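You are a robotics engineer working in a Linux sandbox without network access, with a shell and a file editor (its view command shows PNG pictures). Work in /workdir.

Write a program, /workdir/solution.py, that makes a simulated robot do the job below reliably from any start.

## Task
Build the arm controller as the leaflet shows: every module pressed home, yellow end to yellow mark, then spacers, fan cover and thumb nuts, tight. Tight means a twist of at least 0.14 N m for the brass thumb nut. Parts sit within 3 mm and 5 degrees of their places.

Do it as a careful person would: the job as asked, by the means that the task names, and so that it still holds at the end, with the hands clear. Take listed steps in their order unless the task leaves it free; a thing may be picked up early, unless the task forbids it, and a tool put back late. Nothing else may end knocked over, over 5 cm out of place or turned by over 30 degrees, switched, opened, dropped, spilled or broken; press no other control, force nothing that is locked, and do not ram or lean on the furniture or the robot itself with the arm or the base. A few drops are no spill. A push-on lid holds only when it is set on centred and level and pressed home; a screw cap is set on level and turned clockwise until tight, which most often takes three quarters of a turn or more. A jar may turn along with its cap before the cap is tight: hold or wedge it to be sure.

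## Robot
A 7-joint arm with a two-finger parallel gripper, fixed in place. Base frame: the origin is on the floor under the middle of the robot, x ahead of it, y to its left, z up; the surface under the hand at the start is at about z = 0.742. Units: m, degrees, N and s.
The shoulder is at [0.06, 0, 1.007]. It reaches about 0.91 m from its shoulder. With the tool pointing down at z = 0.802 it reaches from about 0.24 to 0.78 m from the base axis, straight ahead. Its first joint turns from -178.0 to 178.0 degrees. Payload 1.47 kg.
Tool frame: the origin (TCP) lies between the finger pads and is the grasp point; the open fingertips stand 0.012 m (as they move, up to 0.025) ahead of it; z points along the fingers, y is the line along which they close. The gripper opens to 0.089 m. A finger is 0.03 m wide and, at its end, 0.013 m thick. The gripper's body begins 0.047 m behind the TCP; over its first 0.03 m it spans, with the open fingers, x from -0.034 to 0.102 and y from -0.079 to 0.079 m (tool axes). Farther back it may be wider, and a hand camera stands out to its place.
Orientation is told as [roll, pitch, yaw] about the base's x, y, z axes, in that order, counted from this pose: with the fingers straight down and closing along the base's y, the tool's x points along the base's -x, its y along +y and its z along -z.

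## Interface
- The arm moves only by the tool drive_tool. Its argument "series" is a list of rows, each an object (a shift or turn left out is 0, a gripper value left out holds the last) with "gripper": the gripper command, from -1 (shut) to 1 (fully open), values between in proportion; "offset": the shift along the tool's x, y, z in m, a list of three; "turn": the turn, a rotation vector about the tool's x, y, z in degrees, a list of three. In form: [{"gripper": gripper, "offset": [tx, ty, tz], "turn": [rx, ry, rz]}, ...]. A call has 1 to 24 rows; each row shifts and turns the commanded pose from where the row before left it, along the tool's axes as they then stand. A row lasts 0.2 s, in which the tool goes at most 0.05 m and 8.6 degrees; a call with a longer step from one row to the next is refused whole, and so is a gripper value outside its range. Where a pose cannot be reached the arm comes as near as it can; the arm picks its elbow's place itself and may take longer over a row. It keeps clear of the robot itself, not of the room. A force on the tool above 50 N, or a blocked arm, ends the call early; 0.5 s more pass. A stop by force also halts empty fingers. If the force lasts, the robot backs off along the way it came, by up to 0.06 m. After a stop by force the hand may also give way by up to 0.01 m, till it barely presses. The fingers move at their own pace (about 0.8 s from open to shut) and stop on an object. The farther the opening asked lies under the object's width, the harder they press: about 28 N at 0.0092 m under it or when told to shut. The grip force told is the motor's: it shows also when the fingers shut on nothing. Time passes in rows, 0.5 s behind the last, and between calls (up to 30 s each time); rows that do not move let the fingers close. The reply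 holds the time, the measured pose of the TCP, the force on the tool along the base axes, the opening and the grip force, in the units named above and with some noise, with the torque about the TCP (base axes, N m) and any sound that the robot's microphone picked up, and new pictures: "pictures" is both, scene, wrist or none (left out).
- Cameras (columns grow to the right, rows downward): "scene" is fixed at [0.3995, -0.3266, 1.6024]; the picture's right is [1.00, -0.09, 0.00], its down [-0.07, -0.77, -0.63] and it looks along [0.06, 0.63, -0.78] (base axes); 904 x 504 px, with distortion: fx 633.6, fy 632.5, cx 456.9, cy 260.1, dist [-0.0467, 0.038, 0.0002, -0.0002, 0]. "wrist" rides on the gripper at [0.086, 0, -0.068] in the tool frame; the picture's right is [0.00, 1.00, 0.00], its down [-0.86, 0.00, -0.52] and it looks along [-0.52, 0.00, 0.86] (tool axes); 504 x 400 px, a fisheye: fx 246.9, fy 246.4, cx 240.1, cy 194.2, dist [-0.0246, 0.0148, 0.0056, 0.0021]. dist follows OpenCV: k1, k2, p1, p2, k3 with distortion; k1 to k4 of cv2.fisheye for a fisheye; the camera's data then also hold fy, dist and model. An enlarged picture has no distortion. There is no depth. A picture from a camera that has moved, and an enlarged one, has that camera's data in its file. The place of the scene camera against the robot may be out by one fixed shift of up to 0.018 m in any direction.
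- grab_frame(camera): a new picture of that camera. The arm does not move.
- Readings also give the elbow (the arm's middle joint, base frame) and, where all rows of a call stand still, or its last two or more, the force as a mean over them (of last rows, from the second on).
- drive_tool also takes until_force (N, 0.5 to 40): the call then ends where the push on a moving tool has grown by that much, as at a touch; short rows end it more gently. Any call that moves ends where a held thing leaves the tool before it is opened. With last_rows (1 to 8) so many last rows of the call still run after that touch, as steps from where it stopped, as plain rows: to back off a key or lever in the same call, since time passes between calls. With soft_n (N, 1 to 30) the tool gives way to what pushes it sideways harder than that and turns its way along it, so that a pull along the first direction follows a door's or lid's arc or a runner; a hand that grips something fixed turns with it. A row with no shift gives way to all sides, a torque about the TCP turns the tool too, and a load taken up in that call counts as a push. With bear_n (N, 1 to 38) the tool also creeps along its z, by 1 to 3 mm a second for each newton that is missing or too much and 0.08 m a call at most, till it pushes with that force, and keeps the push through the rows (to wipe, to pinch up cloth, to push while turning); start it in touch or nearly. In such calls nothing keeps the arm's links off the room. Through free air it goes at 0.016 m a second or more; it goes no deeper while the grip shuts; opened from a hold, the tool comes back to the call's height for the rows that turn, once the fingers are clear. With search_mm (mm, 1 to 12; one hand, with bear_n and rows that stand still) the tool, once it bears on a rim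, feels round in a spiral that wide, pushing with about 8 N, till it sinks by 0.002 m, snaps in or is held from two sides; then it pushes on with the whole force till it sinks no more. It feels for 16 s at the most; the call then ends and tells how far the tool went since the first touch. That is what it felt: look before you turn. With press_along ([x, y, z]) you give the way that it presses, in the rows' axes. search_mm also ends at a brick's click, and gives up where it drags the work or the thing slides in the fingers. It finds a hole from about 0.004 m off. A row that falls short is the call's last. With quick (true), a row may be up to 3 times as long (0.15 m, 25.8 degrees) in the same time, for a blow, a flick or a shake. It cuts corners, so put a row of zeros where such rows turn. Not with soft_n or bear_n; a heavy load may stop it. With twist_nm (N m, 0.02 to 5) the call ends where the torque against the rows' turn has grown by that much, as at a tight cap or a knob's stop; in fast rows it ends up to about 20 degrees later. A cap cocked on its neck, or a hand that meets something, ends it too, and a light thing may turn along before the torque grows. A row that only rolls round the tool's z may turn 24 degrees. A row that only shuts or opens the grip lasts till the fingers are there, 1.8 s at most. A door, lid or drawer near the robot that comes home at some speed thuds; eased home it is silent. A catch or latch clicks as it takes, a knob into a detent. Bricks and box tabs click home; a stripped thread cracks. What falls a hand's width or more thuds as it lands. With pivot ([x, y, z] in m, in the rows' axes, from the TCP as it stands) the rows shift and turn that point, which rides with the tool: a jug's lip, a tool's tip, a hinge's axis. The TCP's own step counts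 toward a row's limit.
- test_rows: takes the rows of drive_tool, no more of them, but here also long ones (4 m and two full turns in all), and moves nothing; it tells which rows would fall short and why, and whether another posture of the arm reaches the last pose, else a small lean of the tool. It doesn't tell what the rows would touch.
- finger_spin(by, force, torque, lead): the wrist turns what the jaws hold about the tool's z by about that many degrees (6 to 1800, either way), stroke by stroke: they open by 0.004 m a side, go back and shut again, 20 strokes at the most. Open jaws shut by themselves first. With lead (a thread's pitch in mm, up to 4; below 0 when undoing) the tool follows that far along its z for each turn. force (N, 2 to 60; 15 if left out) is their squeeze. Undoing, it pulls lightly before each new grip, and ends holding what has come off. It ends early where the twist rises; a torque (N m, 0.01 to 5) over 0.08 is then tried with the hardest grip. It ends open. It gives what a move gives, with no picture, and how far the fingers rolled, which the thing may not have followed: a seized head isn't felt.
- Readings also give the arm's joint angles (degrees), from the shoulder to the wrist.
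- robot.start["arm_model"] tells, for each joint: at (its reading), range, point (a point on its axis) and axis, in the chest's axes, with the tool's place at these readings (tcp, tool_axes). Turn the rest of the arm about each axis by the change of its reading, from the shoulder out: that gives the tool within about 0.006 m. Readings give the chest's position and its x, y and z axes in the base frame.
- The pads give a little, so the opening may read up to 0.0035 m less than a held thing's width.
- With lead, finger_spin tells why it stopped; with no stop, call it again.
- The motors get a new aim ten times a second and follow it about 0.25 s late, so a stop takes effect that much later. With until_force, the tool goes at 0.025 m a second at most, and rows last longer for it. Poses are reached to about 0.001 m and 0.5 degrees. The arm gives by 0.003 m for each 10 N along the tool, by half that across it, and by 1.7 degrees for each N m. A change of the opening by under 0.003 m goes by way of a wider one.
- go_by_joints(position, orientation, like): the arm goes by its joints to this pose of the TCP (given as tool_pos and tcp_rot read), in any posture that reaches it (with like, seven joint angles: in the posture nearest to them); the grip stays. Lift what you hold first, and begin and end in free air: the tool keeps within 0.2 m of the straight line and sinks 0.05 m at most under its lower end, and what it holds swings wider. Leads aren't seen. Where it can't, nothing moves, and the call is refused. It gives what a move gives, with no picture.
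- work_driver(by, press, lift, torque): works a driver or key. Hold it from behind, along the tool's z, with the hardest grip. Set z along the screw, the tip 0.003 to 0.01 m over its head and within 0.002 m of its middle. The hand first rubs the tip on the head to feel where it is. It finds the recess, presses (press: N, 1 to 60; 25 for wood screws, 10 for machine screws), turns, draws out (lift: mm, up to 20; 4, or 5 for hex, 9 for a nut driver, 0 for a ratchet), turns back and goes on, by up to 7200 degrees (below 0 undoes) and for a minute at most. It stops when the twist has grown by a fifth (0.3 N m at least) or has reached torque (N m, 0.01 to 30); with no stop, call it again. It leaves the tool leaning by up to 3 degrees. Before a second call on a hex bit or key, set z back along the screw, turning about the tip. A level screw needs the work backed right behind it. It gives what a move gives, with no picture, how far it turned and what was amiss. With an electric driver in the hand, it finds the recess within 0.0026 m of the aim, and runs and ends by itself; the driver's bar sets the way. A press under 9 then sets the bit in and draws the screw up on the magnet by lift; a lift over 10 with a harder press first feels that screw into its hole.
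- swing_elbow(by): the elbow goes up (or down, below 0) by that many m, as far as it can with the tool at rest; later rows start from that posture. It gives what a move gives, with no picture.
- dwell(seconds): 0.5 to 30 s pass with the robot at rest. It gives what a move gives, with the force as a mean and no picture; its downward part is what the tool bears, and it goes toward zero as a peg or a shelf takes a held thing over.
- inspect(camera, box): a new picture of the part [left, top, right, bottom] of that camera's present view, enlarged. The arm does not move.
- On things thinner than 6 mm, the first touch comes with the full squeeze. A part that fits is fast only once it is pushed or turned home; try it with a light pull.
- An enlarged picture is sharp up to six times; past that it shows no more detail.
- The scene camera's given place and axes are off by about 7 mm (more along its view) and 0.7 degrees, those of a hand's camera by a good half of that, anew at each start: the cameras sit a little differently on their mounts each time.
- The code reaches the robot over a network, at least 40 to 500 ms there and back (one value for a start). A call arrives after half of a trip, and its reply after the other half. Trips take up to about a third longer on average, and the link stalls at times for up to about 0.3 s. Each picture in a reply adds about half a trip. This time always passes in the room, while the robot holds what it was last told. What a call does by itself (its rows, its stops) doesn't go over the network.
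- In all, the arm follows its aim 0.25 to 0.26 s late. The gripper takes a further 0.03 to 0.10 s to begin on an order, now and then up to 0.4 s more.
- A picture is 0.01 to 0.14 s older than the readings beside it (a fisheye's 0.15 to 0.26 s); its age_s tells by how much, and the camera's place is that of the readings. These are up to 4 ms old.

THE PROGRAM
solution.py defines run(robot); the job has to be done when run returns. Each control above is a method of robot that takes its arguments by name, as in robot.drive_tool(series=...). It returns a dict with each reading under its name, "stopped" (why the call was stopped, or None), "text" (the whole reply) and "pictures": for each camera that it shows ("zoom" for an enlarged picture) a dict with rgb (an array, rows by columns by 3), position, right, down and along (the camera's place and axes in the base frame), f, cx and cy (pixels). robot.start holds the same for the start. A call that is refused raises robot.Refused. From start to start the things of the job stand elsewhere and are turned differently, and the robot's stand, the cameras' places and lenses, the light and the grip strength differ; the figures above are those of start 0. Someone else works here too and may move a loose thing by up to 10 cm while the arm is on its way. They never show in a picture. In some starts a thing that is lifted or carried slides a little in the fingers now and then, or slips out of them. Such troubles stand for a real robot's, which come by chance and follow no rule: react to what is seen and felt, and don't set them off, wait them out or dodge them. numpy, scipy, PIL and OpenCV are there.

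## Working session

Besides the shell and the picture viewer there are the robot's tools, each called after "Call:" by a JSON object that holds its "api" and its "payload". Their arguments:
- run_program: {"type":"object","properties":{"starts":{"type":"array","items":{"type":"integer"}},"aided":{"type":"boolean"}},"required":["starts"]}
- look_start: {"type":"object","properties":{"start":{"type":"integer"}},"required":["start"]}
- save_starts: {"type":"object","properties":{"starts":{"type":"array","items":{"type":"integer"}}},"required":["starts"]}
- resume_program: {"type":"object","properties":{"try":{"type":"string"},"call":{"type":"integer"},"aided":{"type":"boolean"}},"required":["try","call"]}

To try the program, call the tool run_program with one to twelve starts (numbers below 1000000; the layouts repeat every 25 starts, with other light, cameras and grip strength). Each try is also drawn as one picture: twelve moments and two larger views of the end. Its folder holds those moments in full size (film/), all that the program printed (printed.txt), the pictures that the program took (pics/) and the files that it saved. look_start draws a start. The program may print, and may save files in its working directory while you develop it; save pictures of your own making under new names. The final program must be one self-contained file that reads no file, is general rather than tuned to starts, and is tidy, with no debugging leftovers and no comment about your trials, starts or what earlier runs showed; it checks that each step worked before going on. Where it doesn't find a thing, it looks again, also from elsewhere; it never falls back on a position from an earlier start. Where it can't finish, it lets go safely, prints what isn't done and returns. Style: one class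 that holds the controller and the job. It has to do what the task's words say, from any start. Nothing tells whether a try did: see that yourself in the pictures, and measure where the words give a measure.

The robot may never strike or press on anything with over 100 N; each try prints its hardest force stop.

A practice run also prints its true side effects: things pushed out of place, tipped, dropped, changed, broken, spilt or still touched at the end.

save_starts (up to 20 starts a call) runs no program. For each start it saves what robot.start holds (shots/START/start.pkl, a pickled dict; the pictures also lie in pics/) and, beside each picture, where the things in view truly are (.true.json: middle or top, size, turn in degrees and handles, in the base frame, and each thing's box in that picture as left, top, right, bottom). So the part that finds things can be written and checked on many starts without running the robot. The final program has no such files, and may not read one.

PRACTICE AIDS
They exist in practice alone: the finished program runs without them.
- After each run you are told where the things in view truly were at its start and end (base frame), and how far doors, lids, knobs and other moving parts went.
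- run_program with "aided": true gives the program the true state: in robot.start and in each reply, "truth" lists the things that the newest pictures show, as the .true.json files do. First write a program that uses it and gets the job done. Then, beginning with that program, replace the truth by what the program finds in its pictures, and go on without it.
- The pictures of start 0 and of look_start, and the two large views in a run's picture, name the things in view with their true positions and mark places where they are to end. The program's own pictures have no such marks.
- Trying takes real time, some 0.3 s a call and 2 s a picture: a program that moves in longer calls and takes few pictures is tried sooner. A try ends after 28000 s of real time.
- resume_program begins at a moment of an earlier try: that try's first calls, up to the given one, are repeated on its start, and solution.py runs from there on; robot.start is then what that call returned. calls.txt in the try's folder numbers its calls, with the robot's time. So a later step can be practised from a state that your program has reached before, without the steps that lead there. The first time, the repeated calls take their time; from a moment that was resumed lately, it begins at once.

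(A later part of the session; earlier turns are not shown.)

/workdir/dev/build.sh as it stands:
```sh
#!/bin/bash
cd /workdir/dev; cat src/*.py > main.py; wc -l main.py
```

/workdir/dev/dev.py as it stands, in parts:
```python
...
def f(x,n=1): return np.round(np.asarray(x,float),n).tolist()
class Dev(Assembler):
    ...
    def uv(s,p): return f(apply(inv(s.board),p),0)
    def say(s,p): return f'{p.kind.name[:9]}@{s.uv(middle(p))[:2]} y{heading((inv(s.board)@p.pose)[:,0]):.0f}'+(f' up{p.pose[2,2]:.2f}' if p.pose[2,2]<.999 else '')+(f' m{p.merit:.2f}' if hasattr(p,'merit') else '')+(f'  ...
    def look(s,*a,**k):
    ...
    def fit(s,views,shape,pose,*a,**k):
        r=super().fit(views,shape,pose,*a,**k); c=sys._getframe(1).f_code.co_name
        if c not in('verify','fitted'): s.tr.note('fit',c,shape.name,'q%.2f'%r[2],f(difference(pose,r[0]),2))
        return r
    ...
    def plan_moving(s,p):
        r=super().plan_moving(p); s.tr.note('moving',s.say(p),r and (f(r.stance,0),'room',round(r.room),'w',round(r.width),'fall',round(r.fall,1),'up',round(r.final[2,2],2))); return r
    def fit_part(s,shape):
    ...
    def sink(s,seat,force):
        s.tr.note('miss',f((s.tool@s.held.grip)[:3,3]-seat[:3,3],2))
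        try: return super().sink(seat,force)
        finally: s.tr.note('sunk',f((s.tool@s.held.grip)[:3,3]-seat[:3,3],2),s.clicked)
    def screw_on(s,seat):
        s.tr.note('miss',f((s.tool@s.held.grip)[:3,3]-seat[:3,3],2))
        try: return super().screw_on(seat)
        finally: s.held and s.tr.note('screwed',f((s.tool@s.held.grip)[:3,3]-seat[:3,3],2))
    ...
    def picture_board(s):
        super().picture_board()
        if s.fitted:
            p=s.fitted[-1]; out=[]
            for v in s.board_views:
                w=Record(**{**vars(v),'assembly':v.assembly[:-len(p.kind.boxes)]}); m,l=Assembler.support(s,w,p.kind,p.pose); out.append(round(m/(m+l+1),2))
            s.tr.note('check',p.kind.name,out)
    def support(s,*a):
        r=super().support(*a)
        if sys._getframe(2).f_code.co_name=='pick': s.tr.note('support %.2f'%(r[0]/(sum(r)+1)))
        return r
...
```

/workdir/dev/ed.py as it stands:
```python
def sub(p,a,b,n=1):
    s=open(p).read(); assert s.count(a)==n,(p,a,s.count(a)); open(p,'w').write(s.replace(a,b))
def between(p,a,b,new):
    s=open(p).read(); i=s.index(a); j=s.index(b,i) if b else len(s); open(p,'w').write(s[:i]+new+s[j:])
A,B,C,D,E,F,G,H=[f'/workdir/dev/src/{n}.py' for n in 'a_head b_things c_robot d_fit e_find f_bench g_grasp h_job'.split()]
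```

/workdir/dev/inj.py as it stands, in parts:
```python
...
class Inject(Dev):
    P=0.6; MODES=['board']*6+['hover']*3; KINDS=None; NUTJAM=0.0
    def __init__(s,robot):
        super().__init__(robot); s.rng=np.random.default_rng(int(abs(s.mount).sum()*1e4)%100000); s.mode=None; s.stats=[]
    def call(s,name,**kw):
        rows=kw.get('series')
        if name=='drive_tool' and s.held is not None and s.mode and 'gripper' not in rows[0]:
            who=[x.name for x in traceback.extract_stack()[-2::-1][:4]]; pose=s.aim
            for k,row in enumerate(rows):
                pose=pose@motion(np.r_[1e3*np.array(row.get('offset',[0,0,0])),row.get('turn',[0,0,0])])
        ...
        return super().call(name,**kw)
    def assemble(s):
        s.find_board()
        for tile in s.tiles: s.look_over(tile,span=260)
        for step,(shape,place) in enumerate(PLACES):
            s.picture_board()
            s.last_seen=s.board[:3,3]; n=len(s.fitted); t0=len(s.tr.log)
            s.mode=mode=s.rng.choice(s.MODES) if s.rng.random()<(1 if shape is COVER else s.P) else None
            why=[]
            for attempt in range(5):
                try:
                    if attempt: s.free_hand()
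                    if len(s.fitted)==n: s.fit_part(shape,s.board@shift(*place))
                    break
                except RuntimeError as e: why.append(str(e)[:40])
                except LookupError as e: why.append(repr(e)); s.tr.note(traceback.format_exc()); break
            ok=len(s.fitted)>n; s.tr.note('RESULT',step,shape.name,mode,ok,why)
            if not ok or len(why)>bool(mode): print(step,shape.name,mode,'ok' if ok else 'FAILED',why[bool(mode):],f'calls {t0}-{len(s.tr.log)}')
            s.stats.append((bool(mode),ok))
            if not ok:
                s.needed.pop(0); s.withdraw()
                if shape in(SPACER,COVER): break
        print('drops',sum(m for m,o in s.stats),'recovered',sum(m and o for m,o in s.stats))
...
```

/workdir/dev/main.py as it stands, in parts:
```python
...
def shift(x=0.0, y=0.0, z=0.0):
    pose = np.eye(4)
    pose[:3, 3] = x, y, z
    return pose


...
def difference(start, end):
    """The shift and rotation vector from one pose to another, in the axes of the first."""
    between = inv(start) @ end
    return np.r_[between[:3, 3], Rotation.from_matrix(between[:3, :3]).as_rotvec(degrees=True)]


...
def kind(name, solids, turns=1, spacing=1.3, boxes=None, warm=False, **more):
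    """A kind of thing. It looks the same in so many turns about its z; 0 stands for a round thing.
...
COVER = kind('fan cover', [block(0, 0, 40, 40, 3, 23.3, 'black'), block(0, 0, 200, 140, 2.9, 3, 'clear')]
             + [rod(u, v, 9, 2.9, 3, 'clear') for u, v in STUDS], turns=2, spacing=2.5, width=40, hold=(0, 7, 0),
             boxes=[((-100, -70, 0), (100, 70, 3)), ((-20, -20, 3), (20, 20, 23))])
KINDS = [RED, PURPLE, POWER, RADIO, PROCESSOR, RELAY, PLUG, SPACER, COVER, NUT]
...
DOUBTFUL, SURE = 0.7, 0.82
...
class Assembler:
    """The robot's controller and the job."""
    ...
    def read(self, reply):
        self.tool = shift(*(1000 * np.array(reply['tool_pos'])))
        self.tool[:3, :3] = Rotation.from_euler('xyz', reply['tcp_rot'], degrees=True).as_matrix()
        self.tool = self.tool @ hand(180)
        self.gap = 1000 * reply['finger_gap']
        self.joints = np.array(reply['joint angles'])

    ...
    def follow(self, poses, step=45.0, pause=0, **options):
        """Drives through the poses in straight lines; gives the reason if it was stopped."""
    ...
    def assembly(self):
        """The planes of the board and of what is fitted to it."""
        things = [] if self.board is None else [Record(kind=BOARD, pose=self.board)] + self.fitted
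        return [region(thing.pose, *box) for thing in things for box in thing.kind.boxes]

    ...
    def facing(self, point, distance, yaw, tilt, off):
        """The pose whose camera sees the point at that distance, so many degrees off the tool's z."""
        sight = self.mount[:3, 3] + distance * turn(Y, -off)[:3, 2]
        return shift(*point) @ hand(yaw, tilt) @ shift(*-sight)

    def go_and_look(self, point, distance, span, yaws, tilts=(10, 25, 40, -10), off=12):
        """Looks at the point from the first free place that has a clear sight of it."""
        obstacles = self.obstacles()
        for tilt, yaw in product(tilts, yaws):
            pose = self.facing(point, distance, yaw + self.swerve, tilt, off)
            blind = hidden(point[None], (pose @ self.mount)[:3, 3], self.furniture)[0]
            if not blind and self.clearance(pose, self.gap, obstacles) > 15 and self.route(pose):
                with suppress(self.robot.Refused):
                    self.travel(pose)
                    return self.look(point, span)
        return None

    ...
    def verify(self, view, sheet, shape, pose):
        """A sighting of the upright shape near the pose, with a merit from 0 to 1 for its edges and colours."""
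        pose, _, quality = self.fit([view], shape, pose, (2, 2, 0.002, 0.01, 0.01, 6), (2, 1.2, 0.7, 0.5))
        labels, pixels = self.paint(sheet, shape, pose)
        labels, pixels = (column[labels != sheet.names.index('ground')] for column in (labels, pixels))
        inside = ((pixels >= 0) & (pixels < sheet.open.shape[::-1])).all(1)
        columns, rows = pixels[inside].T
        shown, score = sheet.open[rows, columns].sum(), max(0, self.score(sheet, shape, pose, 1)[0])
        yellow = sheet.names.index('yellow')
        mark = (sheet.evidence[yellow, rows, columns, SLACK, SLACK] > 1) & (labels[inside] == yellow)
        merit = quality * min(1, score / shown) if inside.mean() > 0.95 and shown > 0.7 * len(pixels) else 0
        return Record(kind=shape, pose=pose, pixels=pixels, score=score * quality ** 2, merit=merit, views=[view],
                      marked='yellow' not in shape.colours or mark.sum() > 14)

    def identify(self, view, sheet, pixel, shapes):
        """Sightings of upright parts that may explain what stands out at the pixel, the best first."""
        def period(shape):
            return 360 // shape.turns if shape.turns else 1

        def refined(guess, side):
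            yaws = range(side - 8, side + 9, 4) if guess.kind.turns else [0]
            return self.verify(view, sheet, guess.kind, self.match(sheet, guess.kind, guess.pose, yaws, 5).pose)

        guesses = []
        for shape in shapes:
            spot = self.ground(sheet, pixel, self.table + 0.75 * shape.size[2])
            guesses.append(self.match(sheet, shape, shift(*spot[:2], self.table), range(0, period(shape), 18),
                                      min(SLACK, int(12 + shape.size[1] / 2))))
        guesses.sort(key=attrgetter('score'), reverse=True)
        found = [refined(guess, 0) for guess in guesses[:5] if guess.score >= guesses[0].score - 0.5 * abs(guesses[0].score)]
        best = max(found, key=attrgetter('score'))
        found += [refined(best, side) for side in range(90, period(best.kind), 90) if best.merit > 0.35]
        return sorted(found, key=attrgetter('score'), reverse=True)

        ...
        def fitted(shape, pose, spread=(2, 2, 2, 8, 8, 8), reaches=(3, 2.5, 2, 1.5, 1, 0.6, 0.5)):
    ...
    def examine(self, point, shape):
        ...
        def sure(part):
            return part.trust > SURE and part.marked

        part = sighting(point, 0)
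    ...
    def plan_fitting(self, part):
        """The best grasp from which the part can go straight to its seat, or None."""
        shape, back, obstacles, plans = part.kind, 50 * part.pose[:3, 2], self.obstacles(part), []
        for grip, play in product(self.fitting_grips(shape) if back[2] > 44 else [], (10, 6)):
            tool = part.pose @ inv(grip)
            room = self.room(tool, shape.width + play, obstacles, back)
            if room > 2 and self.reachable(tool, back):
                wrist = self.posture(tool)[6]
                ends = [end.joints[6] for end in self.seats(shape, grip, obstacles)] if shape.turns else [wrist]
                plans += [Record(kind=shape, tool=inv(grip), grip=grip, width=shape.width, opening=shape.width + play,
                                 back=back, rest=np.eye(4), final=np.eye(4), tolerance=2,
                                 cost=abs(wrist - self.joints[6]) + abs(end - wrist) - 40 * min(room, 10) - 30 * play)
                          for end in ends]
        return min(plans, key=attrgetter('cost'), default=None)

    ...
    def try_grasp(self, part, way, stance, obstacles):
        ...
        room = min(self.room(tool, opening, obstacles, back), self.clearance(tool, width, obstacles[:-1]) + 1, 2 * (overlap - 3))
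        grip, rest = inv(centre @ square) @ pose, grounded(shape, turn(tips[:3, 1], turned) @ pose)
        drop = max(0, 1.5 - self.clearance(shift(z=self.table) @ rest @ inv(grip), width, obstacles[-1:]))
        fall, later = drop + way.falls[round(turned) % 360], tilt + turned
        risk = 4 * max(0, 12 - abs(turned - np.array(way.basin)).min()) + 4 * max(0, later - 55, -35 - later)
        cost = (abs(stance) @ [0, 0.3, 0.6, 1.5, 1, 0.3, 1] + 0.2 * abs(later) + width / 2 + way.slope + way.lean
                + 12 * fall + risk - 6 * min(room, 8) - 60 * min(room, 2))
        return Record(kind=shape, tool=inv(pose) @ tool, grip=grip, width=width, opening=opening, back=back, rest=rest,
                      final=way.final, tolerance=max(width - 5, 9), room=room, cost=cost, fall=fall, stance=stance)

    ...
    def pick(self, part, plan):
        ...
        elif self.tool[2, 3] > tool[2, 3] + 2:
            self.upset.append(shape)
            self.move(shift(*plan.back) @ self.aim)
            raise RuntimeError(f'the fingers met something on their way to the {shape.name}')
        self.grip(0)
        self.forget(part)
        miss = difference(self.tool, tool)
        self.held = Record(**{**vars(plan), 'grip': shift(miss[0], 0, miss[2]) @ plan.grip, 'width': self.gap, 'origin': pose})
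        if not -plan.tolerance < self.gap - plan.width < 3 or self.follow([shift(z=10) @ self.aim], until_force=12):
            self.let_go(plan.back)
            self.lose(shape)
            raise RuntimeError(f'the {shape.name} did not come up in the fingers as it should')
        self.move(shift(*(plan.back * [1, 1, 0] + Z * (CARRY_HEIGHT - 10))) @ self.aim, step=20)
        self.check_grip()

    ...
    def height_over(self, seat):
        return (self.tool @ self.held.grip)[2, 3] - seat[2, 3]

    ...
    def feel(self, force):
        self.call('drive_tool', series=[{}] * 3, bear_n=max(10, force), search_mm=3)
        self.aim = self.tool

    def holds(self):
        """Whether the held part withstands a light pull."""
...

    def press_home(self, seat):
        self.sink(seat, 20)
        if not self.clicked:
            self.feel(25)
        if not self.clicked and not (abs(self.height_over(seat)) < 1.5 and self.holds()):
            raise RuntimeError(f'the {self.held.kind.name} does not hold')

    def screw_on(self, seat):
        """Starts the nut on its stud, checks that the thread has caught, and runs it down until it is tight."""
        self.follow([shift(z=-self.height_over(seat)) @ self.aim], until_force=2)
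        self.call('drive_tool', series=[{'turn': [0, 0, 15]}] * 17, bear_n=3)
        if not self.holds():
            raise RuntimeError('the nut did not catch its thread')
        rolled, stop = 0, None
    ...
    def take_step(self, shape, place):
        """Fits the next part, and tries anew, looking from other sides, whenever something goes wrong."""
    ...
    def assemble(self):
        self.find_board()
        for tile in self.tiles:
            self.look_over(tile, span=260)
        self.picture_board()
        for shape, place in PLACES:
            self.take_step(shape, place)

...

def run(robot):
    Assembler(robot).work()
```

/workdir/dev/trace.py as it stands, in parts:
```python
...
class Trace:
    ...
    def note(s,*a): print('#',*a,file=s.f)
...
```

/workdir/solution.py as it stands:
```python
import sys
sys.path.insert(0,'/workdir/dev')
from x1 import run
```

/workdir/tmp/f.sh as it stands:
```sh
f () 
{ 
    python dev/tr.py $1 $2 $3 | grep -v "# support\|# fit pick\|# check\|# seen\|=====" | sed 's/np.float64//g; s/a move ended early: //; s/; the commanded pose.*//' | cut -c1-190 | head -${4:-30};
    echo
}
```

```bash
cd /workdir/dev; cat > /tmp/e.py <<'E'
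from ed import *
between(H,"    def press_home(","    def screw_on(",'''    def press_home(self, seat):
        """Presses the held module in until it snaps, and on until it goes no deeper."""
        self.sink(seat, 20)
        if not self.clicked:
            self.feel(25)
        if not self.clicked and not (abs(self.height_over(seat)) < 1.5 and self.holds()):
            raise RuntimeError(f'the {self.held.kind.name} does not hold')
        for _ in range(5):
            height = self.height_over(seat)
            if self.follow([shift(z=-8) @ self.aim], until_force=15) and self.height_over(seat) > height - 0.7:
                break

''')
sub(G,"back=back, rest=np.eye(4), final=np.eye(4), tolerance=2,","widest=shape.width + 2, tolerance=2, back=back, rest=np.eye(4), final=np.eye(4),")
sub(G,"final=way.final, tolerance=max(width - 5, 9),","final=way.final, widest=max(widths) + 3, tolerance=max(width - 5, 9),")
sub(G,"if not -plan.tolerance < self.gap - plan.width < 3 or","if not plan.width - plan.tolerance < self.gap < plan.widest or")
sub(C,'''        """Looks at the point from the first free place that has a clear sight of it."""
        obstacles = self.obstacles()
        for tilt, yaw in product(tilts, yaws):
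            pose = self.facing(point, distance, yaw + self.swerve, tilt, off)
''','''        """Looks at the point from the first free place that has a clear sight of it, from farther off if need be."""
        obstacles = self.obstacles()
        for farther, aside, tilt, yaw in product((1, 1.2, 1.45), (0, 20, -20), tilts, yaws):
            pose = self.facing(point, farther * distance, yaw + aside + self.swerve, tilt, off)
''')
sub(F,"""            return part.trust > SURE and part.marked
""","""            return part.trust > SURE and part.marked and part.quality > 0.45
""")
sub(E,"score=score * quality ** 2, merit=merit, views=[view],","score=score * quality ** 2, quality=merit, views=[view],")
s=open(E).read().replace('best.merit','best.quality'); open(E,'w').write(s)
sub(E,"with a merit from 0 to 1","with a quality from 0 to 1")
D_='/workdir/dev/dev.py'
sub(D_,"(f' m{p.merit:.2f}' if hasattr(p,'merit') else '')","(f' m{p.quality:.2f}' if hasattr(p,'quality') else '')")
between(D_,"        if s.fitted:\n            p=s.fitted[-1]","    def support(","""        if s.fitted:
            p=s.fitted[-1]; V=[Record(**{**vars(v),'assembly':v.assembly[:-len(p.kind.boxes)]}) for v in s.board_views]
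            F=[Assembler.fit(s,V,p.kind,shift(z=r)@p.pose,(.5,.5,1,1.5,1.5,1.5),(1.2,.8,.5)) for r in (0,2,4)]
            s.tr.note('check',p.kind.name,[(round(q,2),f(difference(p.pose,P)[[2,3,4]])) for P,_,q in F])
""")
sub(D_,"    def screw_on(s,seat):","""    def press_home(s,seat):
        super().press_home(seat); s.tr.note('pressed',f(s.height_over(seat),2))
    def screw_on(s,seat):""")
sub(D_,"s.tr.note('moving',s.say(p),r and (f(r.stance,0),'room',round(r.room),'w',round(r.width),'fall',round(r.fall,1),'up',round(r.final[2,2],2)))","s.tr.note('moving',s.say(p),r and f'{f(r.stance,0)} room {r.room:.0f} w {r.width:.0f} fall {r.fall:.1f} up {r.final[2,2]:.2f}')")
E
PYTHONPATH=. python /tmp/e.py && ./build.sh; grep -n "merit" main.py; cd /workdir; . tmp/f.sh; for s in 152 161; do grep -n "!!!!" runs/019_start$s/trace.txt | cut -c1-60; done; grep -n "moving" runs/019_start1{50,52,54,55,56,57,59,61,62}/trace.txt | sed 's/np.float64//g' | cut -c10-200
```

```text
1526 main.py
757:        merit = quality * min(1, score / shown) if inside.mean() > 0.95 and shown > 0.7 * len(pixels) else 0
758:        return Record(kind=shape, pose=pose, pixels=pixels, score=score * quality ** 2, quality=merit, views=[view],
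230:# !!!!! a move ended early: stopped in row 3: the held t
962:# !!!!! the thumb nut has slipped
232:# !!!!! a move ended early: stopped in row 14: the held 
963:# !!!!! a move ended early: stopped in row 15: the held 
1316:# !!!!! the thumb nut has slipped
start150/trace.txt:205:# moving red drive@[250.0, 200.0] y116 m0.92 t1.19 ([-0.0, -32.0, -0.0, 0.0, 3.0, -4.0, 1.0], 'room', 8, 'w', 16, 'fall', (0.0), 'up', (1.0))
start150/trace.txt:753:# moving spacer@[-327.0, 256.0] y46 m0.78 t1.28 ([0.0, -16.0, 0.0, 0.0, 3.0, 0.0, 0.0], 'room', 8, 'w', 14, 'fall', (0.0), 'up', (1.0))
start150/trace.txt:983:# moving thumb nut@[300.0, 110.0] y40 m0.97 t1.47 ([-0.0, 5.0, -0.0, 0.0, 3.0, 0.0, 0.0], 'room', 8, 'w', 21, 'fall', (0.0), 'up', (1.0))
start152/trace.txt:305:# moving teal powe@[62.0, -150.0] y-124 m0.89 t1.10 ([-0.0, -4.0, -0.0, 0.0, 3.0, 2.0, 1.0], 'room', 8, 'w', 20, 'fall', (0.0), 'up', (1.0))
start152/trace.txt:570:# moving green plu@[-72.0, -109.0] y-175 m0.96 t1.44 ([0.0, -3.0, -0.0, -0.0, 3.0, 0.0, 0.0], 'room', 9, 'w', 21, 'fall', (0.0), 'up', (1.0))
start152/trace.txt:947:# moving thumb nut@[-17.0, -116.0] y87 m1.00 t1.50 ([0.0, -4.0, 0.0, 0.0, 3.0, -0.0, 0.0], 'room', 8, 'w', 21, 'fall', (0.0), 'up', (1.0))
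start154/trace.txt:213:# moving red drive@[257.0, 170.0] y-129 m0.93 t1.18 ([0.0, -2.0, -0.0, 3.0, 4.0, 4.0, 0.0], 'room', 5, 'w', 21, 'fall', (0.0), 'up', (1.0))
start154/trace.txt:303:# moving teal powe@[275.0, 251.0] y22 m0.82 t1.11 ([0.0, 40.0, 0.0, -0.0, 2.0, 4.0, 1.0], 'room', 4, 'w', 36, 'fall', (0.0), 'up', (1.0))
start155/trace.txt:257:# moving teal powe@[28.0, -92.0] y-36 m0.88 t1.13 ([0.0, -1.0, 34.0, 0.0, 2.0, -7.0, 0.0], 'room', 7, 'w', 36, 'fall', (0.0), 'up', (1.0))
start155/trace.txt:301:# moving teal powe@[28.0, -92.0] y-36 t1.11 ([-0.0, 2.0, 0.0, -2.0, 5.0, -17.0, 0.0], 'room', 3, 'w', 20, 'fall', (0.0), 'up', (1.0))
start155/trace.txt:392:# moving black rad@[124.0, -4.0] y-84 m0.91 t1.13 ([0.0, -0.0, 0.0, 0.0, 3.0, 15.0, 0.0], 'room', 8, 'w', 29, 'fall', (0.0), 'up', (1.0))
start155/trace.txt:855:# moving spacer@[-273.0, 249.0] y45 m0.60 t1.10 ([0.0, -13.0, -0.0, 0.0, 3.0, 1.0, 0.0], 'room', 8, 'w', 14, 'fall', (0.0), 'up', (1.0))
start156/trace.txt:169:# moving purple dr@[273.0, 297.0] y-118 m0.95 t1.14 ([1.0, -20.0, -18.0, 0.0, 2.0, -7.0, 0.0], 'room', 5, 'w', 21, 'fall', (0.1), 'up', (1.0))
start156/trace.txt:209:# moving purple dr@[272.0, 296.0] y-120 t1.10 ([-0.0, -23.0, -9.0, 1.0, 2.0, -5.0, 1.0], 'room', 4, 'w', 21, 'fall', (0.0), 'up', (1.0))
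start156/trace.txt:429:# moving blue proc@[-31.0, 89.0] y166 m0.93 t1.27 ([0.0, -0.0, 1.0, 0.0, 2.0, 18.0, 0.0], 'room', 6, 'w', 43, 'fall', (0.0), 'up', (1.0))
start156/trace.txt:832:# moving spacer@[-313.0, 235.0] y42 m0.88 t1.38 ([-0.0, -16.0, 0.0, 0.0, 3.0, 1.0, 1.0], 'room', 8, 'w', 14, 'fall', (0.0), 'up', (1.0))
start157/trace.txt:79:# moving red drive@[-0.0, -87.0] y-7 m0.90 t1.17 ([-0.0, -3.0, 0.0, -0.0, 3.0, -15.0, 0.0], 'room', 7, 'w', 21, 'fall', (0.0), 'up', (1.0))
start157/trace.txt:320:# moving teal powe@[157.0, 50.0] y173 m0.82 t1.02 ([0.0, 0.0, -0.0, 0.0, 3.0, 9.0, 0.0], 'room', 8, 'w', 20, 'fall', (0.0), 'up', (1.0))
start157/trace.txt:586:# moving orange re@[256.0, 159.0] y179 m0.95 t1.35 ([-0.0, 14.0, -0.0, -0.0, 3.0, -0.0, 0.0], 'room', 8, 'w', 19, 'fall', (0.0), 'up', (1.0))
start157/trace.txt:812:# moving spacer@[-241.0, 184.0] y45 m0.60 t1.10 ([0.0, -1.0, 1.0, -7.0, 6.0, 1.0, 0.0], 'room', 8, 'w', 14, 'fall', (0.0), 'up', (1.0))
start157/trace.txt:915:# moving spacer@[-274.0, 182.0] y-179 t1.08 ([-0.0, 8.0, -0.0, -0.0, 3.0, -0.0, 0.0], 'room', 8, 'w', 14, 'fall', (0.0), 'up', (1.0))
start157/trace.txt:1025:# moving spacer@[-326.0, 166.0] y-64 up-1.00 t1.17 ([0.0, 21.0, -7.0, -0.0, 4.0, -1.0, 0.0], 'room', 8, 'w', 14, 'fall', (0.0), 'up', (-1.0))
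start157/trace.txt:1161:# moving thumb nut@[-89.0, -85.0] y40 m0.88 t1.38 ([-0.0, 0.0, 0.0, 0.0, 2.0, -11.0, 0.0], 'room', 5, 'w', 21, 'fall', (0.0), 'up', (1.0))
start159/trace.txt:480:# moving green plu@[85.0, -86.0] y127 m0.80 t1.27 ([0.0, -0.0, -0.0, 0.0, 12.0, -18.0, 0.0], 'room', 8, 'w', 15, 'fall', (0.0), 'up', (1.0))
start159/trace.txt:770:# moving spacer@[-235.0, 254.0] y45 m0.81 t1.31 ([0.0, 54.0, 0.0, -0.0, 3.0, -4.0, 1.0], 'room', 2, 'w', 14, 'fall', (0.0), 'up', (1.0))
start159/trace.txt:999:# moving thumb nut@[-91.0, -92.0] y34 m1.00 t1.50 ([-0.0, 0.0, 0.0, 0.0, 3.0, -7.0, 0.0], 'room', 8, 'w', 21, 'fall', (0.0), 'up', (1.0))
start161/trace.txt:257:# moving red drive@[131.0, 72.0] y22 up-0.19 t1.10 ([-80.0, 64.0, 0.0, -0.0, 7.0, 10.0, 0.0], 'room', 3, 'w', 22, 'fall', (1.6), 'up', (1.0))
start161/trace.txt:348:# moving teal powe@[190.0, -40.0] y-155 m0.82 t1.00 ([0.0, -0.0, -0.0, 0.0, 3.0, 0.0, 0.0], 'room', 8, 'w', 20, 'fall', (0.0), 'up', (1.0))
start161/trace.txt:439:# moving black rad@[246.0, -95.0] y162 m0.92 t1.16 ([-0.0, 0.0, -0.0, 0.0, 3.0, -0.0, 0.0], 'room', 8, 'w', 19, 'fall', (0.0), 'up', (1.0))
start161/trace.txt:522:# moving blue proc@[4.0, -107.0] y-43 m0.92 t1.24 ([-0.0, 0.0, 0.0, 0.0, 3.0, -8.0, 0.0], 'room', 8, 'w', 18, 'fall', (0.0), 'up', (1.0))
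start161/trace.txt:948:# moving spacer@[-352.0, -50.0] y90 up-0.00 t1.08 ([81.0, -24.0, 0.0, -0.0, 2.0, 3.0, 0.0], 'room', 2, 'w', 14, 'fall', (0.8), 'up', (-1.0))
start161/trace.txt:1032:# moving spacer@[-201.0, 149.0] y19 up0.01 t1.18 ([-85.0, 66.0, -0.0, -0.0, 2.0, -7.0, 0.0], 'room', 2, 'w', 14, 'fall', (0.4), 'up', (1.0))
start161/trace.txt:1263:# moving thumb nut@[241.0, 184.0] y39 m1.00 t1.50 ([-0.0, 15.0, -0.0, 0.0, 3.0, 8.0, 0.0], 'room', 8, 'w', 21, 'fall', (0.0), 'up', (1.0))
start161/trace.txt:1347:# moving thumb nut@[202.0, -26.0] y64 up-1.00 t1.09 ([-81.0, 68.0, 0.0, 0.0, 2.0, 8.0, 0.0], 'room', 3, 'w', 22, 'fall', (0.7), 'up', (0.01))
start161/trace.txt:1391:# moving thumb nut@[238.0, -57.0] y-164 up-0.02 t1.01 ([57.0, -2.0, -0.0, -0.0, 4.0, 11.0, 0.0], 'room', 9, 'w', 21, 'fall', (2.3), 'up', (1.0))
start161/trace.txt:1503:# moving thumb nut@[216.0, 250.0] y42 t1.15 ([0.0, 32.0, 9.0, 0.0, 3.0, 11.0, 1.0], 'room', 6, 'w', 21, 'fall', (0.0), 'up', (1.0))
start162/trace.txt:167:# moving purple dr@[251.0, 137.0] y110 m0.81 t1.00 ([-0.0, 11.0, 0.0, 0.0, 3.0, -1.0, 0.0], 'room', 8, 'w', 16, 'fall', (0.0), 'up', (1.0))
start162/trace.txt:441:# moving orange re@[144.0, 137.0] y-163 m0.97 t1.43 ([0.0, -0.0, 0.0, -0.0, 3.0, -0.0, 0.0], 'room', 8, 'w', 19, 'fall', (0.0), 'up', (1.0))
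start162/trace.txt:550:# moving orange re@[313.0, 75.0] y160 t1.15 ([-0.0, 3.0, 0.0, -0.0, 4.0, 1.0, 0.0], 'room', 8, 'w', 19, 'fall', (0.0), 'up', (1.0))
start162/trace.txt:690:# moving green plu@[285.0, 258.0] y-165 m0.66 t1.14 ([-10.0, 65.0, -12.0, -0.0, 3.0, 6.0, 0.0], 'room', 7, 'w', 21, 'fall', (0.7), 'up', (1.0))
```

```bash
cd /workdir/dev; cat > /tmp/e.py <<'E'
from ed import *
I='/workdir/dev/inj.py'
between(I,"    def assemble(s):","def run(robot)",'''    def take_step(s,shape,place):
        step=len(s.fitted); t0=len(s.tr.log)
        if time.time()-s.tr.t0>s.BUDGET: raise LookupError('time budget')
        s.mode=mode=s.rng.choice(s.MODES) if s.rng.random()<(1 if shape is COVER else s.P) else None
        s.why=[]; ok=False
        try: super().take_step(shape,place); ok=True
        finally:
            s.tr.note('RESULT',step,shape.name,mode,ok,s.why); s.stats.append((bool(mode),ok))
            if not ok or len(s.why)>bool(mode): real_print(step,shape.name,mode,'ok' if ok else 'FAILED',s.why[bool(mode):][:6],f'calls {t0}-{len(s.tr.log)}')
    def work(s):
        main.print=lambda *a:s.why.append(a[0][14:58]) if a[0].startswith('Trying') else real_print(*a)
        try: super().work()
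        finally: real_print('drops',sum(m for m,o in s.stats),'recovered',sum(m and o for m,o in s.stats))
    def locate(s,shape):
        s.looks=0
        try: return super().locate(shape)
        finally: s.looks=-999
    looks=-999
    def look_over(s,*a,**k):
        s.looks+=1
        if s.looks>26 or time.time()-s.tr.t0>s.BUDGET+900: raise LookupError('search cut short')
        return super().look_over(*a,**k)
real_print=print
''')
sub(I,"P=0.6; MODES=['board']*6+['hover']*3; KINDS=None; NUTJAM=0.0","P=0.35; MODES=['board']*4+['hover']*3+['any']*2; BUDGET=4500")
E
PYTHONPATH=. python /tmp/e.py; cd /workdir; printf "import sys\nsys.path.insert(0,'/workdir/dev')\nfrom inj import run\n" > solution.py; cp dev/main.py dev/main_021.py; python -c "import solution"
```

```text
(no output)
```

Call:
{"api": "run_program", "payload": {"starts": [176,179,178,183,185,187], "aided": true}}

```text
start 176: the program ran to its end; ended at 1946 s after 970 calls; force stops 0; side effects: none; picture: runs/021_start176/film.png
truly, at the start (base frame, m): white cover spacer middle [0.366, 0.202, 0.758], turned -129.0 degrees; white cover spacer middle [0.311, 0.595, 0.758], turned -64.0 degrees; white cover spacer middle [0.266, 0.281, 0.758], turned 71.0 degrees; white cover spacer middle [0.224, 0.54, 0.758], turned -11.0 degrees; clear fan cover middle [0.271, 0.426, 0.753], turned 45.0 degrees; red driver module middle [0.334, 0.22, 0.753], turned -54.0 degrees; purple driver module middle [0.73, 0.145, 0.753], turned 133.0 degrees; purple driver module middle [0.663, 0.08, 0.753], turned -160.0 degrees; red driver module middle [0.473, 0.099, 0.753], turned 104.0 degrees; blue processor stick middle [0.699, 0.22, 0.749], turned -65.0 degrees; black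 radio module middle [0.627, 0.175, 0.749], turned 19.0 degrees; teal power module middle [0.562, 0.205, 0.752], turned 127.0 degrees; orange relay middle [0.525, 0.021, 0.753], turned 42.0 degrees; orange relay middle [0.608, 0.304, 0.753], turned 22.0 degrees; green terminal plug middle [0.839, 0.291, 0.752], turned -52.0 degrees; green terminal plug middle [0.605, 0.232, 0.752], turned 177.0 degrees
truly, at the end (base frame, m): white cover spacer middle [0.423, 0.391, 0.769], turned -122.0 degrees; white cover spacer middle [0.341, 0.309, 0.769], turned -50.0 degrees; white cover spacer middle [0.547, 0.267, 0.769], turned -13.0 degrees; white cover spacer middle [0.465, 0.185, 0.769], turned 20.0 degrees; clear fan cover middle [0.446, 0.286, 0.807], turned -45.0 degrees; red driver module middle [0.433, 0.35, 0.767], turned -45.0 degrees; purple driver module middle [0.482, 0.302, 0.767], turned -45.0 degrees; purple driver module middle [0.457, 0.326, 0.766], turned -45.0 degrees; red driver module middle [0.506, 0.278, 0.766], turned -45.0 degrees; blue processor stick middle [0.405, 0.323, 0.763], turned -45.0 degrees; black radio module middle [0.444, 0.284, 0.763], turned -45.0 degrees; teal power module middle [0.481, 0.247, 0.765], turned -45.0 degrees; orange relay middle [0.451, 0.221, 0.766], turned 135.0 degrees; orange relay middle [0.427, 0.245, 0.766], turned -45.0 degrees; green terminal plug middle [0.401, 0.271, 0.765], turned -45.0 degrees; green terminal plug middle [0.377, 0.295, 0.765], turned 135.0 degrees
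1 purple driver hover ok ['the fingers met something on their way to th'] calls 95-231
13 spacer None ok ['a move ended early: stopped in row 8: the he'] calls 742-830
14 spacer None ok ['a move ended early: stopped in row 8: the he'] calls 830-912
/workdir/dev/main.py:64: RuntimeWarning: invalid value encountered in sqrt
  return np.sqrt(55 ** 2 - (gap / 2 - 8.5) ** 2) - 29.7
  r = _umath_linalg.det(a, signature=signature)
15 fan cover hover FAILED [] calls 912-970
drops 2 recovered 1
ENDED 15 LinAlgError('SVD did not converge')
done 15 t None cpu 596

start 179: the program ran to its end; ended at 1577 s after 841 calls; force stops 0; side effects: ctl relay on the floor; picture: runs/021_start179/film.png
truly, at the start (base frame, m): white cover spacer middle [0.404, 0.595, 0.758], turned 112.0 degrees; white cover spacer middle [0.484, 0.392, 0.758], turned 100.0 degrees; white cover spacer middle [0.377, 0.192, 0.758], turned 42.0 degrees; clear fan cover middle [0.234, 0.454, 0.753], turned 40.0 degrees; red driver module middle [0.747, 0.228, 0.753], turned -174.0 degrees; purple driver module middle [0.514, 0.031, 0.753], turned 173.0 degrees; purple driver module middle [0.616, 0.143, 0.753], turned -14.0 degrees; red driver module middle [0.563, 0.358, 0.753], turned -116.0 degrees; blue processor stick middle [0.501, 0.128, 0.749], turned -130.0 degrees; black radio module middle [0.468, 0.077, 0.749], turned -142.0 degrees; teal power module middle [0.816, 0.273, 0.752], turned -23.0 degrees; orange relay middle [0.578, 0.318, 0.753], turned 64.0 degrees; orange relay middle [0.457, 0.133, 0.753], turned -139.0 degrees; green terminal plug middle [0.32, 0.246, 0.752], turned -159.0 degrees; green terminal plug middle [0.628, 0.086, 0.752], turned -100.0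 degrees; brass thumb nut middle [0.38, 0.567, 0.748], turned 45.0 degrees
truly, at the end (base frame, m): white cover spacer middle [0.404, 0.595, 0.758], turned 112.0 degrees; white cover spacer middle [0.484, 0.392, 0.758], turned 100.0 degrees; white cover spacer middle [0.365, 0.205, 0.749], turned 43.0 degrees; clear fan cover middle [0.234, 0.454, 0.753], turned 40.0 degrees; red driver module middle [0.506, 0.278, 0.767], turned -45.0 degrees; purple driver module middle [0.482, 0.302, 0.767], turned -45.0 degrees; purple driver module middle [0.458, 0.326, 0.767], turned -45.0 degrees; red driver module middle [0.433, 0.35, 0.767], turned -45.0 degrees; blue processor stick middle [0.405, 0.323, 0.763], turned -44.0 degrees; black radio module middle [0.444, 0.285, 0.763], turned -45.0 degrees; teal power module middle [0.481, 0.248, 0.765], turned -45.0 degrees; orange relay middle [0.426, 0.245, 0.766], turned -45.0 degrees; green terminal plug middle [0.32, 0.246, 0.752], turned -159.0 degrees; green terminal plug middle [0.628, 0.086, 0.752], turned -100.0 degrees; brass thumb nut middle [0.38, 0.567, 0.748], turned 45.0 degrees; brass thumb nut middle [0.656, 0.226, 0.748], turned -69.0 degrees
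8 orange relay board FAILED [] calls 673-837
Giving up: search cut short.
Not fitted: orange relay, green plug, green plug, spacer, spacer, spacer, spacer, fan cover, thumb nut, thumb nut, thumb nut, thumb nut
drops 5 recovered 4
done 8 t 1577.2 cpu 416

start 178: the program ran to its end; ended at 2806 s after 1344 calls; force stops 0; side effects: none; picture: runs/021_start178/film.png
truly, at the start (base frame, m): white cover spacer middle [0.427, 0.515, 0.758], turned -87.0 degrees; white cover spacer middle [0.519, 0.396, 0.758], turned -70.0 degrees; white cover spacer middle [0.325, 0.345, 0.758], turned -179.0 degrees; white cover spacer middle [0.445, 0.454, 0.758], turned 81.0 degrees; clear fan cover middle [0.257, 0.452, 0.753], turned 34.0 degrees; red driver module middle [0.649, 0.198, 0.753], turned -160.0 degrees; purple driver module middle [0.61, 0.234, 0.753], turned 165.0 degrees; purple driver module middle [0.581, 0.109, 0.753], turned -59.0 degrees; red driver module middle [0.755, 0.247, 0.753], turned 64.0 degrees; blue processor stick middle [0.724, 0.13, 0.749], turned -116.0 degrees; black radio module middle [0.525, 0.189, 0.749], turned 63.0 degrees; teal power module middle [0.376, 0.171, 0.752], turned -172.0 degrees; orange relay middle [0.622, 0.314, 0.753], turned -21.0 degrees; orange relay middle [0.706, 0.193, 0.753], turned 118.0 degrees; green terminal plug middle [0.439, 0.147, 0.752], turned -124.0 degrees; green terminal plug middle [0.301, 0.266, 0.752], turned 112.0 degrees
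truly, at the end (base frame, m): white cover spacer middle [0.341, 0.31, 0.769], turned -76.0 degrees; white cover spacer middle [0.423, 0.392, 0.769], turned -116.0 degrees; white cover spacer middle [0.548, 0.267, 0.769], turned 175.0 degrees; white cover spacer middle [0.465, 0.185, 0.769], turned 135.0 degrees; clear fan cover middle [0.444, 0.288, 0.796], turned -45.0 degrees; red driver module middle [0.433, 0.35, 0.767], turned -45.0 degrees; purple driver module middle [0.458, 0.326, 0.767], turned -45.0 degrees; purple driver module middle [0.482, 0.302, 0.767], turned -45.0 degrees; red driver module middle [0.506, 0.278, 0.767], turned -45.0 degrees; blue processor stick middle [0.405, 0.323, 0.763], turned -45.0 degrees; black radio module middle [0.444, 0.284, 0.763], turned -45.0 degrees; teal power module middle [0.481, 0.247, 0.765], turned -45.0 degrees; orange relay middle [0.427, 0.245, 0.766], turned 135.0 degrees; orange relay middle [0.451, 0.221, 0.766], turned 135.0 degrees; green terminal plug middle [0.377, 0.295, 0.765], turned -45.0 degrees; green terminal plug middle [0.401, 0.271, 0.765], turned 135.0 degrees
1 purple driver any ok ['a move ended early: injected: the held thing'] calls 87-229
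15 fan cover hover FAILED [] calls 1188-1343
Giving up: search cut short.
Not fitted: fan cover, thumb nut, thumb nut, thumb nut, thumb nut
drops 8 recovered 7
done 15 t 2805.7 cpu 1030

start 183: the program ran to its end; ended at 1561 s after 757 calls; force stops 0; side effects: none; picture: runs/021_start183/film.png
truly, at the start (base frame, m): white cover spacer middle [0.432, 0.62, 0.758], turned -139.0 degrees; white cover spacer middle [0.322, 0.572, 0.758], turned -69.0 degrees; white cover spacer middle [0.378, 0.391, 0.758], turned -109.0 degrees; white cover spacer middle [0.567, 0.217, 0.758], turned -124.0 degrees; clear fan cover middle [0.249, 0.422, 0.753], turned 49.0 degrees; red driver module middle [0.529, 0.369, 0.753], turned -85.0 degrees; purple driver module middle [0.68, 0.129, 0.753], turned 95.0 degrees; purple driver module middle [0.415, 0.157, 0.753], turned -59.0 degrees; red driver module middle [0.594, 0.049, 0.753], turned -72.0 degrees; blue processor stick middle [0.595, 0.176, 0.749], turned 152.0 degrees; black radio module middle [0.384, 0.204, 0.749], turned -11.0 degrees; teal power module middle [0.804, 0.238, 0.752], turned -101.0 degrees; orange relay middle [0.555, 0.099, 0.753], turned 20.0 degrees; orange relay middle [0.439, 0.109, 0.753], turned -143.0 degrees; green terminal plug middle [0.542, 0.14, 0.752], turned -162.0 degrees; green terminal plug middle [0.752, 0.151, 0.752], turned -157.0 degrees
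truly, at the end (base frame, m): white cover spacer middle [0.432, 0.62, 0.758], turned -139.0 degrees; white cover spacer middle [0.322, 0.572, 0.758], turned -69.0 degrees; white cover spacer middle [0.378, 0.391, 0.758], turned -109.0 degrees; white cover spacer middle [0.567, 0.217, 0.758], turned -124.0 degrees; clear fan cover middle [0.249, 0.422, 0.753], turned 49.0 degrees; red driver module middle [0.433, 0.35, 0.766], turned -45.0 degrees; purple driver module middle [0.482, 0.302, 0.767], turned -45.0 degrees; purple driver module middle [0.458, 0.326, 0.766], turned -45.0 degrees; red driver module middle [0.506, 0.278, 0.767], turned -45.0 degrees; blue processor stick middle [0.595, 0.176, 0.749], turned 152.0 degrees; black radio module middle [0.548, 0.143, 0.749], turned -174.0 degrees; teal power module middle [0.481, 0.247, 0.765], turned -45.0 degrees; orange relay middle [0.555, 0.099, 0.753], turned 20.0 degrees; orange relay middle [0.439, 0.109, 0.753], turned -143.0 degrees; green terminal plug middle [0.548, 0.119, 0.749], turned -164.0 degrees; green terminal plug middle [0.752, 0.151, 0.752], turned -157.0 degrees
2 purple driver None ok ['a move ended early: stopped in row 14: the h', 'a move ended early: stopped in row 20: the h'] calls 194-391
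5 black radio module board FAILED [] calls 575-756
Giving up: search cut short.
Not fitted: black radio module, blue processor, orange relay, orange relay, green plug, green plug, spacer, spacer, spacer, spacer, fan cover, thumb nut, thumb nut, thumb nut, thumb nut
drops 3 recovered 2
done 5 t 1561.1 cpu 658

start 185: the program ran to its end; ended at 1966 s after 906 calls; force stops 0; side effects: none; picture: runs/021_start185/film.png
truly, at the start (base frame, m): white cover spacer middle [0.282, 0.675, 0.758], turned -46.0 degrees; white cover spacer middle [0.446, 0.405, 0.758], turned -176.0 degrees; white cover spacer middle [0.256, 0.724, 0.758], turned -27.0 degrees; white cover spacer middle [0.344, 0.719, 0.758], turned -117.0 degrees; clear fan cover middle [0.245, 0.525, 0.753], turned 38.0 degrees; red driver module middle [0.534, 0.388, 0.753], turned -79.0 degrees; purple driver module middle [0.502, 0.287, 0.753], turned -93.0 degrees; purple driver module middle [0.53, 0.068, 0.753], turned 91.0 degrees; red driver module middle [0.433, 0.186, 0.753], turned -16.0 degrees; blue processor stick middle [0.298, 0.274, 0.749], turned 46.0 degrees; black radio module middle [0.244, 0.321, 0.749], turned 162.0 degrees; teal power module middle [0.532, 0.226, 0.752], turned -6.0 degrees; orange relay middle [0.562, 0.289, 0.753], turned -119.0 degrees; orange relay middle [0.406, 0.15, 0.753], turned -170.0 degrees; green terminal plug middle [0.507, 0.16, 0.752], turned 131.0 degrees; green terminal plug middle [0.465, 0.207, 0.752], turned 47.0 degrees
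truly, at the end (base frame, m): white cover spacer middle [0.282, 0.675, 0.758], turned -46.0 degrees; white cover spacer middle [0.446, 0.405, 0.758], turned -176.0 degrees; white cover spacer middle [0.256, 0.724, 0.758], turned -27.0 degrees; white cover spacer middle [0.344, 0.719, 0.758], turned -117.0 degrees; clear fan cover middle [0.245, 0.525, 0.753], turned 38.0 degrees; red driver module middle [0.363, 0.421, 0.767], turned -45.0 degrees; purple driver module middle [0.387, 0.397, 0.767], turned -45.0 degrees; purple driver module middle [0.411, 0.373, 0.767], turned -45.0 degrees; red driver module middle [0.435, 0.349, 0.767], turned -45.0 degrees; blue processor stick middle [0.402, 0.357, 0.762], turned -52.0 degrees; black radio module middle [0.373, 0.355, 0.763], turned -45.0 degrees; teal power module middle [0.41, 0.318, 0.765], turned -45.0 degrees; orange relay middle [0.562, 0.289, 0.753], turned -119.0 degrees; orange relay middle [0.406, 0.15, 0.753], turned -170.0 degrees; green terminal plug middle [0.506, 0.157, 0.753], turned 133.0 degrees; green terminal plug middle [0.465, 0.207, 0.752], turned 44.0 degrees
2 purple driver None ok ['a move ended early: stopped in row 10: the h', 'a move ended early: stopped in row 3: the he'] calls 205-409
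6 blue processor board FAILED [] calls 713-905
Giving up: search cut short.
Not fitted: blue processor, orange relay, orange relay, green plug, green plug, spacer, spacer, spacer, spacer, fan cover, thumb nut, thumb nut, thumb nut, thumb nut
drops 4 recovered 3
done 6 t 1966.0 cpu 702

start 187: the program ran to its end; ended at 2157 s after 1062 calls; force stops 0; side effects: none; picture: runs/021_start187/film.png
truly, at the start (base frame, m): white cover spacer middle [0.486, 0.494, 0.758], turned -88.0 degrees; white cover spacer middle [0.432, 0.481, 0.758], turned -162.0 degrees; white cover spacer middle [0.45, 0.534, 0.758], turned 101.0 degrees; white cover spacer middle [0.387, 0.577, 0.758], turned -127.0 degrees; clear fan cover middle [0.259, 0.497, 0.753], turned -129.0 degrees; red driver module middle [0.683, 0.209, 0.753], turned 74.0 degrees; purple driver module middle [0.755, 0.244, 0.753], turned 65.0 degrees; purple driver module middle [0.465, 0.121, 0.753], turned -26.0 degrees; red driver module middle [0.602, 0.031, 0.753], turned -169.0 degrees; blue processor stick middle [0.589, 0.191, 0.749], turned 8.0 degrees; black radio module middle [0.674, 0.148, 0.749], turned 171.0 degrees; teal power module middle [0.585, 0.123, 0.752], turned -48.0 degrees; orange relay middle [0.754, 0.156, 0.753], turned 115.0 degrees; orange relay middle [0.678, 0.319, 0.753], turned -29.0 degrees; green terminal plug middle [0.585, 0.423, 0.752], turned -124.0 degrees; green terminal plug middle [0.863, 0.306, 0.752], turned 150.0 degrees
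truly, at the end (base frame, m): white cover spacer middle [0.583, 0.303, 0.769], turned -52.0 degrees; white cover spacer middle [0.458, 0.427, 0.769], turned -87.0 degrees; white cover spacer middle [0.45, 0.534, 0.758], turned 101.0 degrees; white cover spacer middle [0.397, 0.491, 0.758], turned 134.0 degrees; clear fan cover middle [0.259, 0.497, 0.753], turned -129.0 degrees; red driver module middle [0.469, 0.386, 0.766], turned -45.0 degrees; purple driver module middle [0.517, 0.337, 0.767], turned -45.0 degrees; purple driver module middle [0.493, 0.361, 0.767], turned -45.0 degrees; red driver module middle [0.541, 0.313, 0.767], turned -45.0 degrees; blue processor stick middle [0.44, 0.359, 0.763], turned -45.0 degrees; black radio module middle [0.48, 0.32, 0.763], turned -45.0 degrees; teal power module middle [0.516, 0.283, 0.765], turned -45.0 degrees; orange relay middle [0.486, 0.257, 0.766], turned 135.0 degrees; orange relay middle [0.462, 0.281, 0.766], turned -45.0 degrees; green terminal plug middle [0.412, 0.33, 0.765], turned -45.0 degrees; green terminal plug middle [0.436, 0.306, 0.765], turned 135.0 degrees
13 spacer any FAILED [] calls 895-1060
Giving up: search cut short.
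Not fitted: spacer, spacer, fan cover, thumb nut, thumb nut, thumb nut, thumb nut
drops 5 recovered 4
done 13 t 2156.6 cpu 928
```

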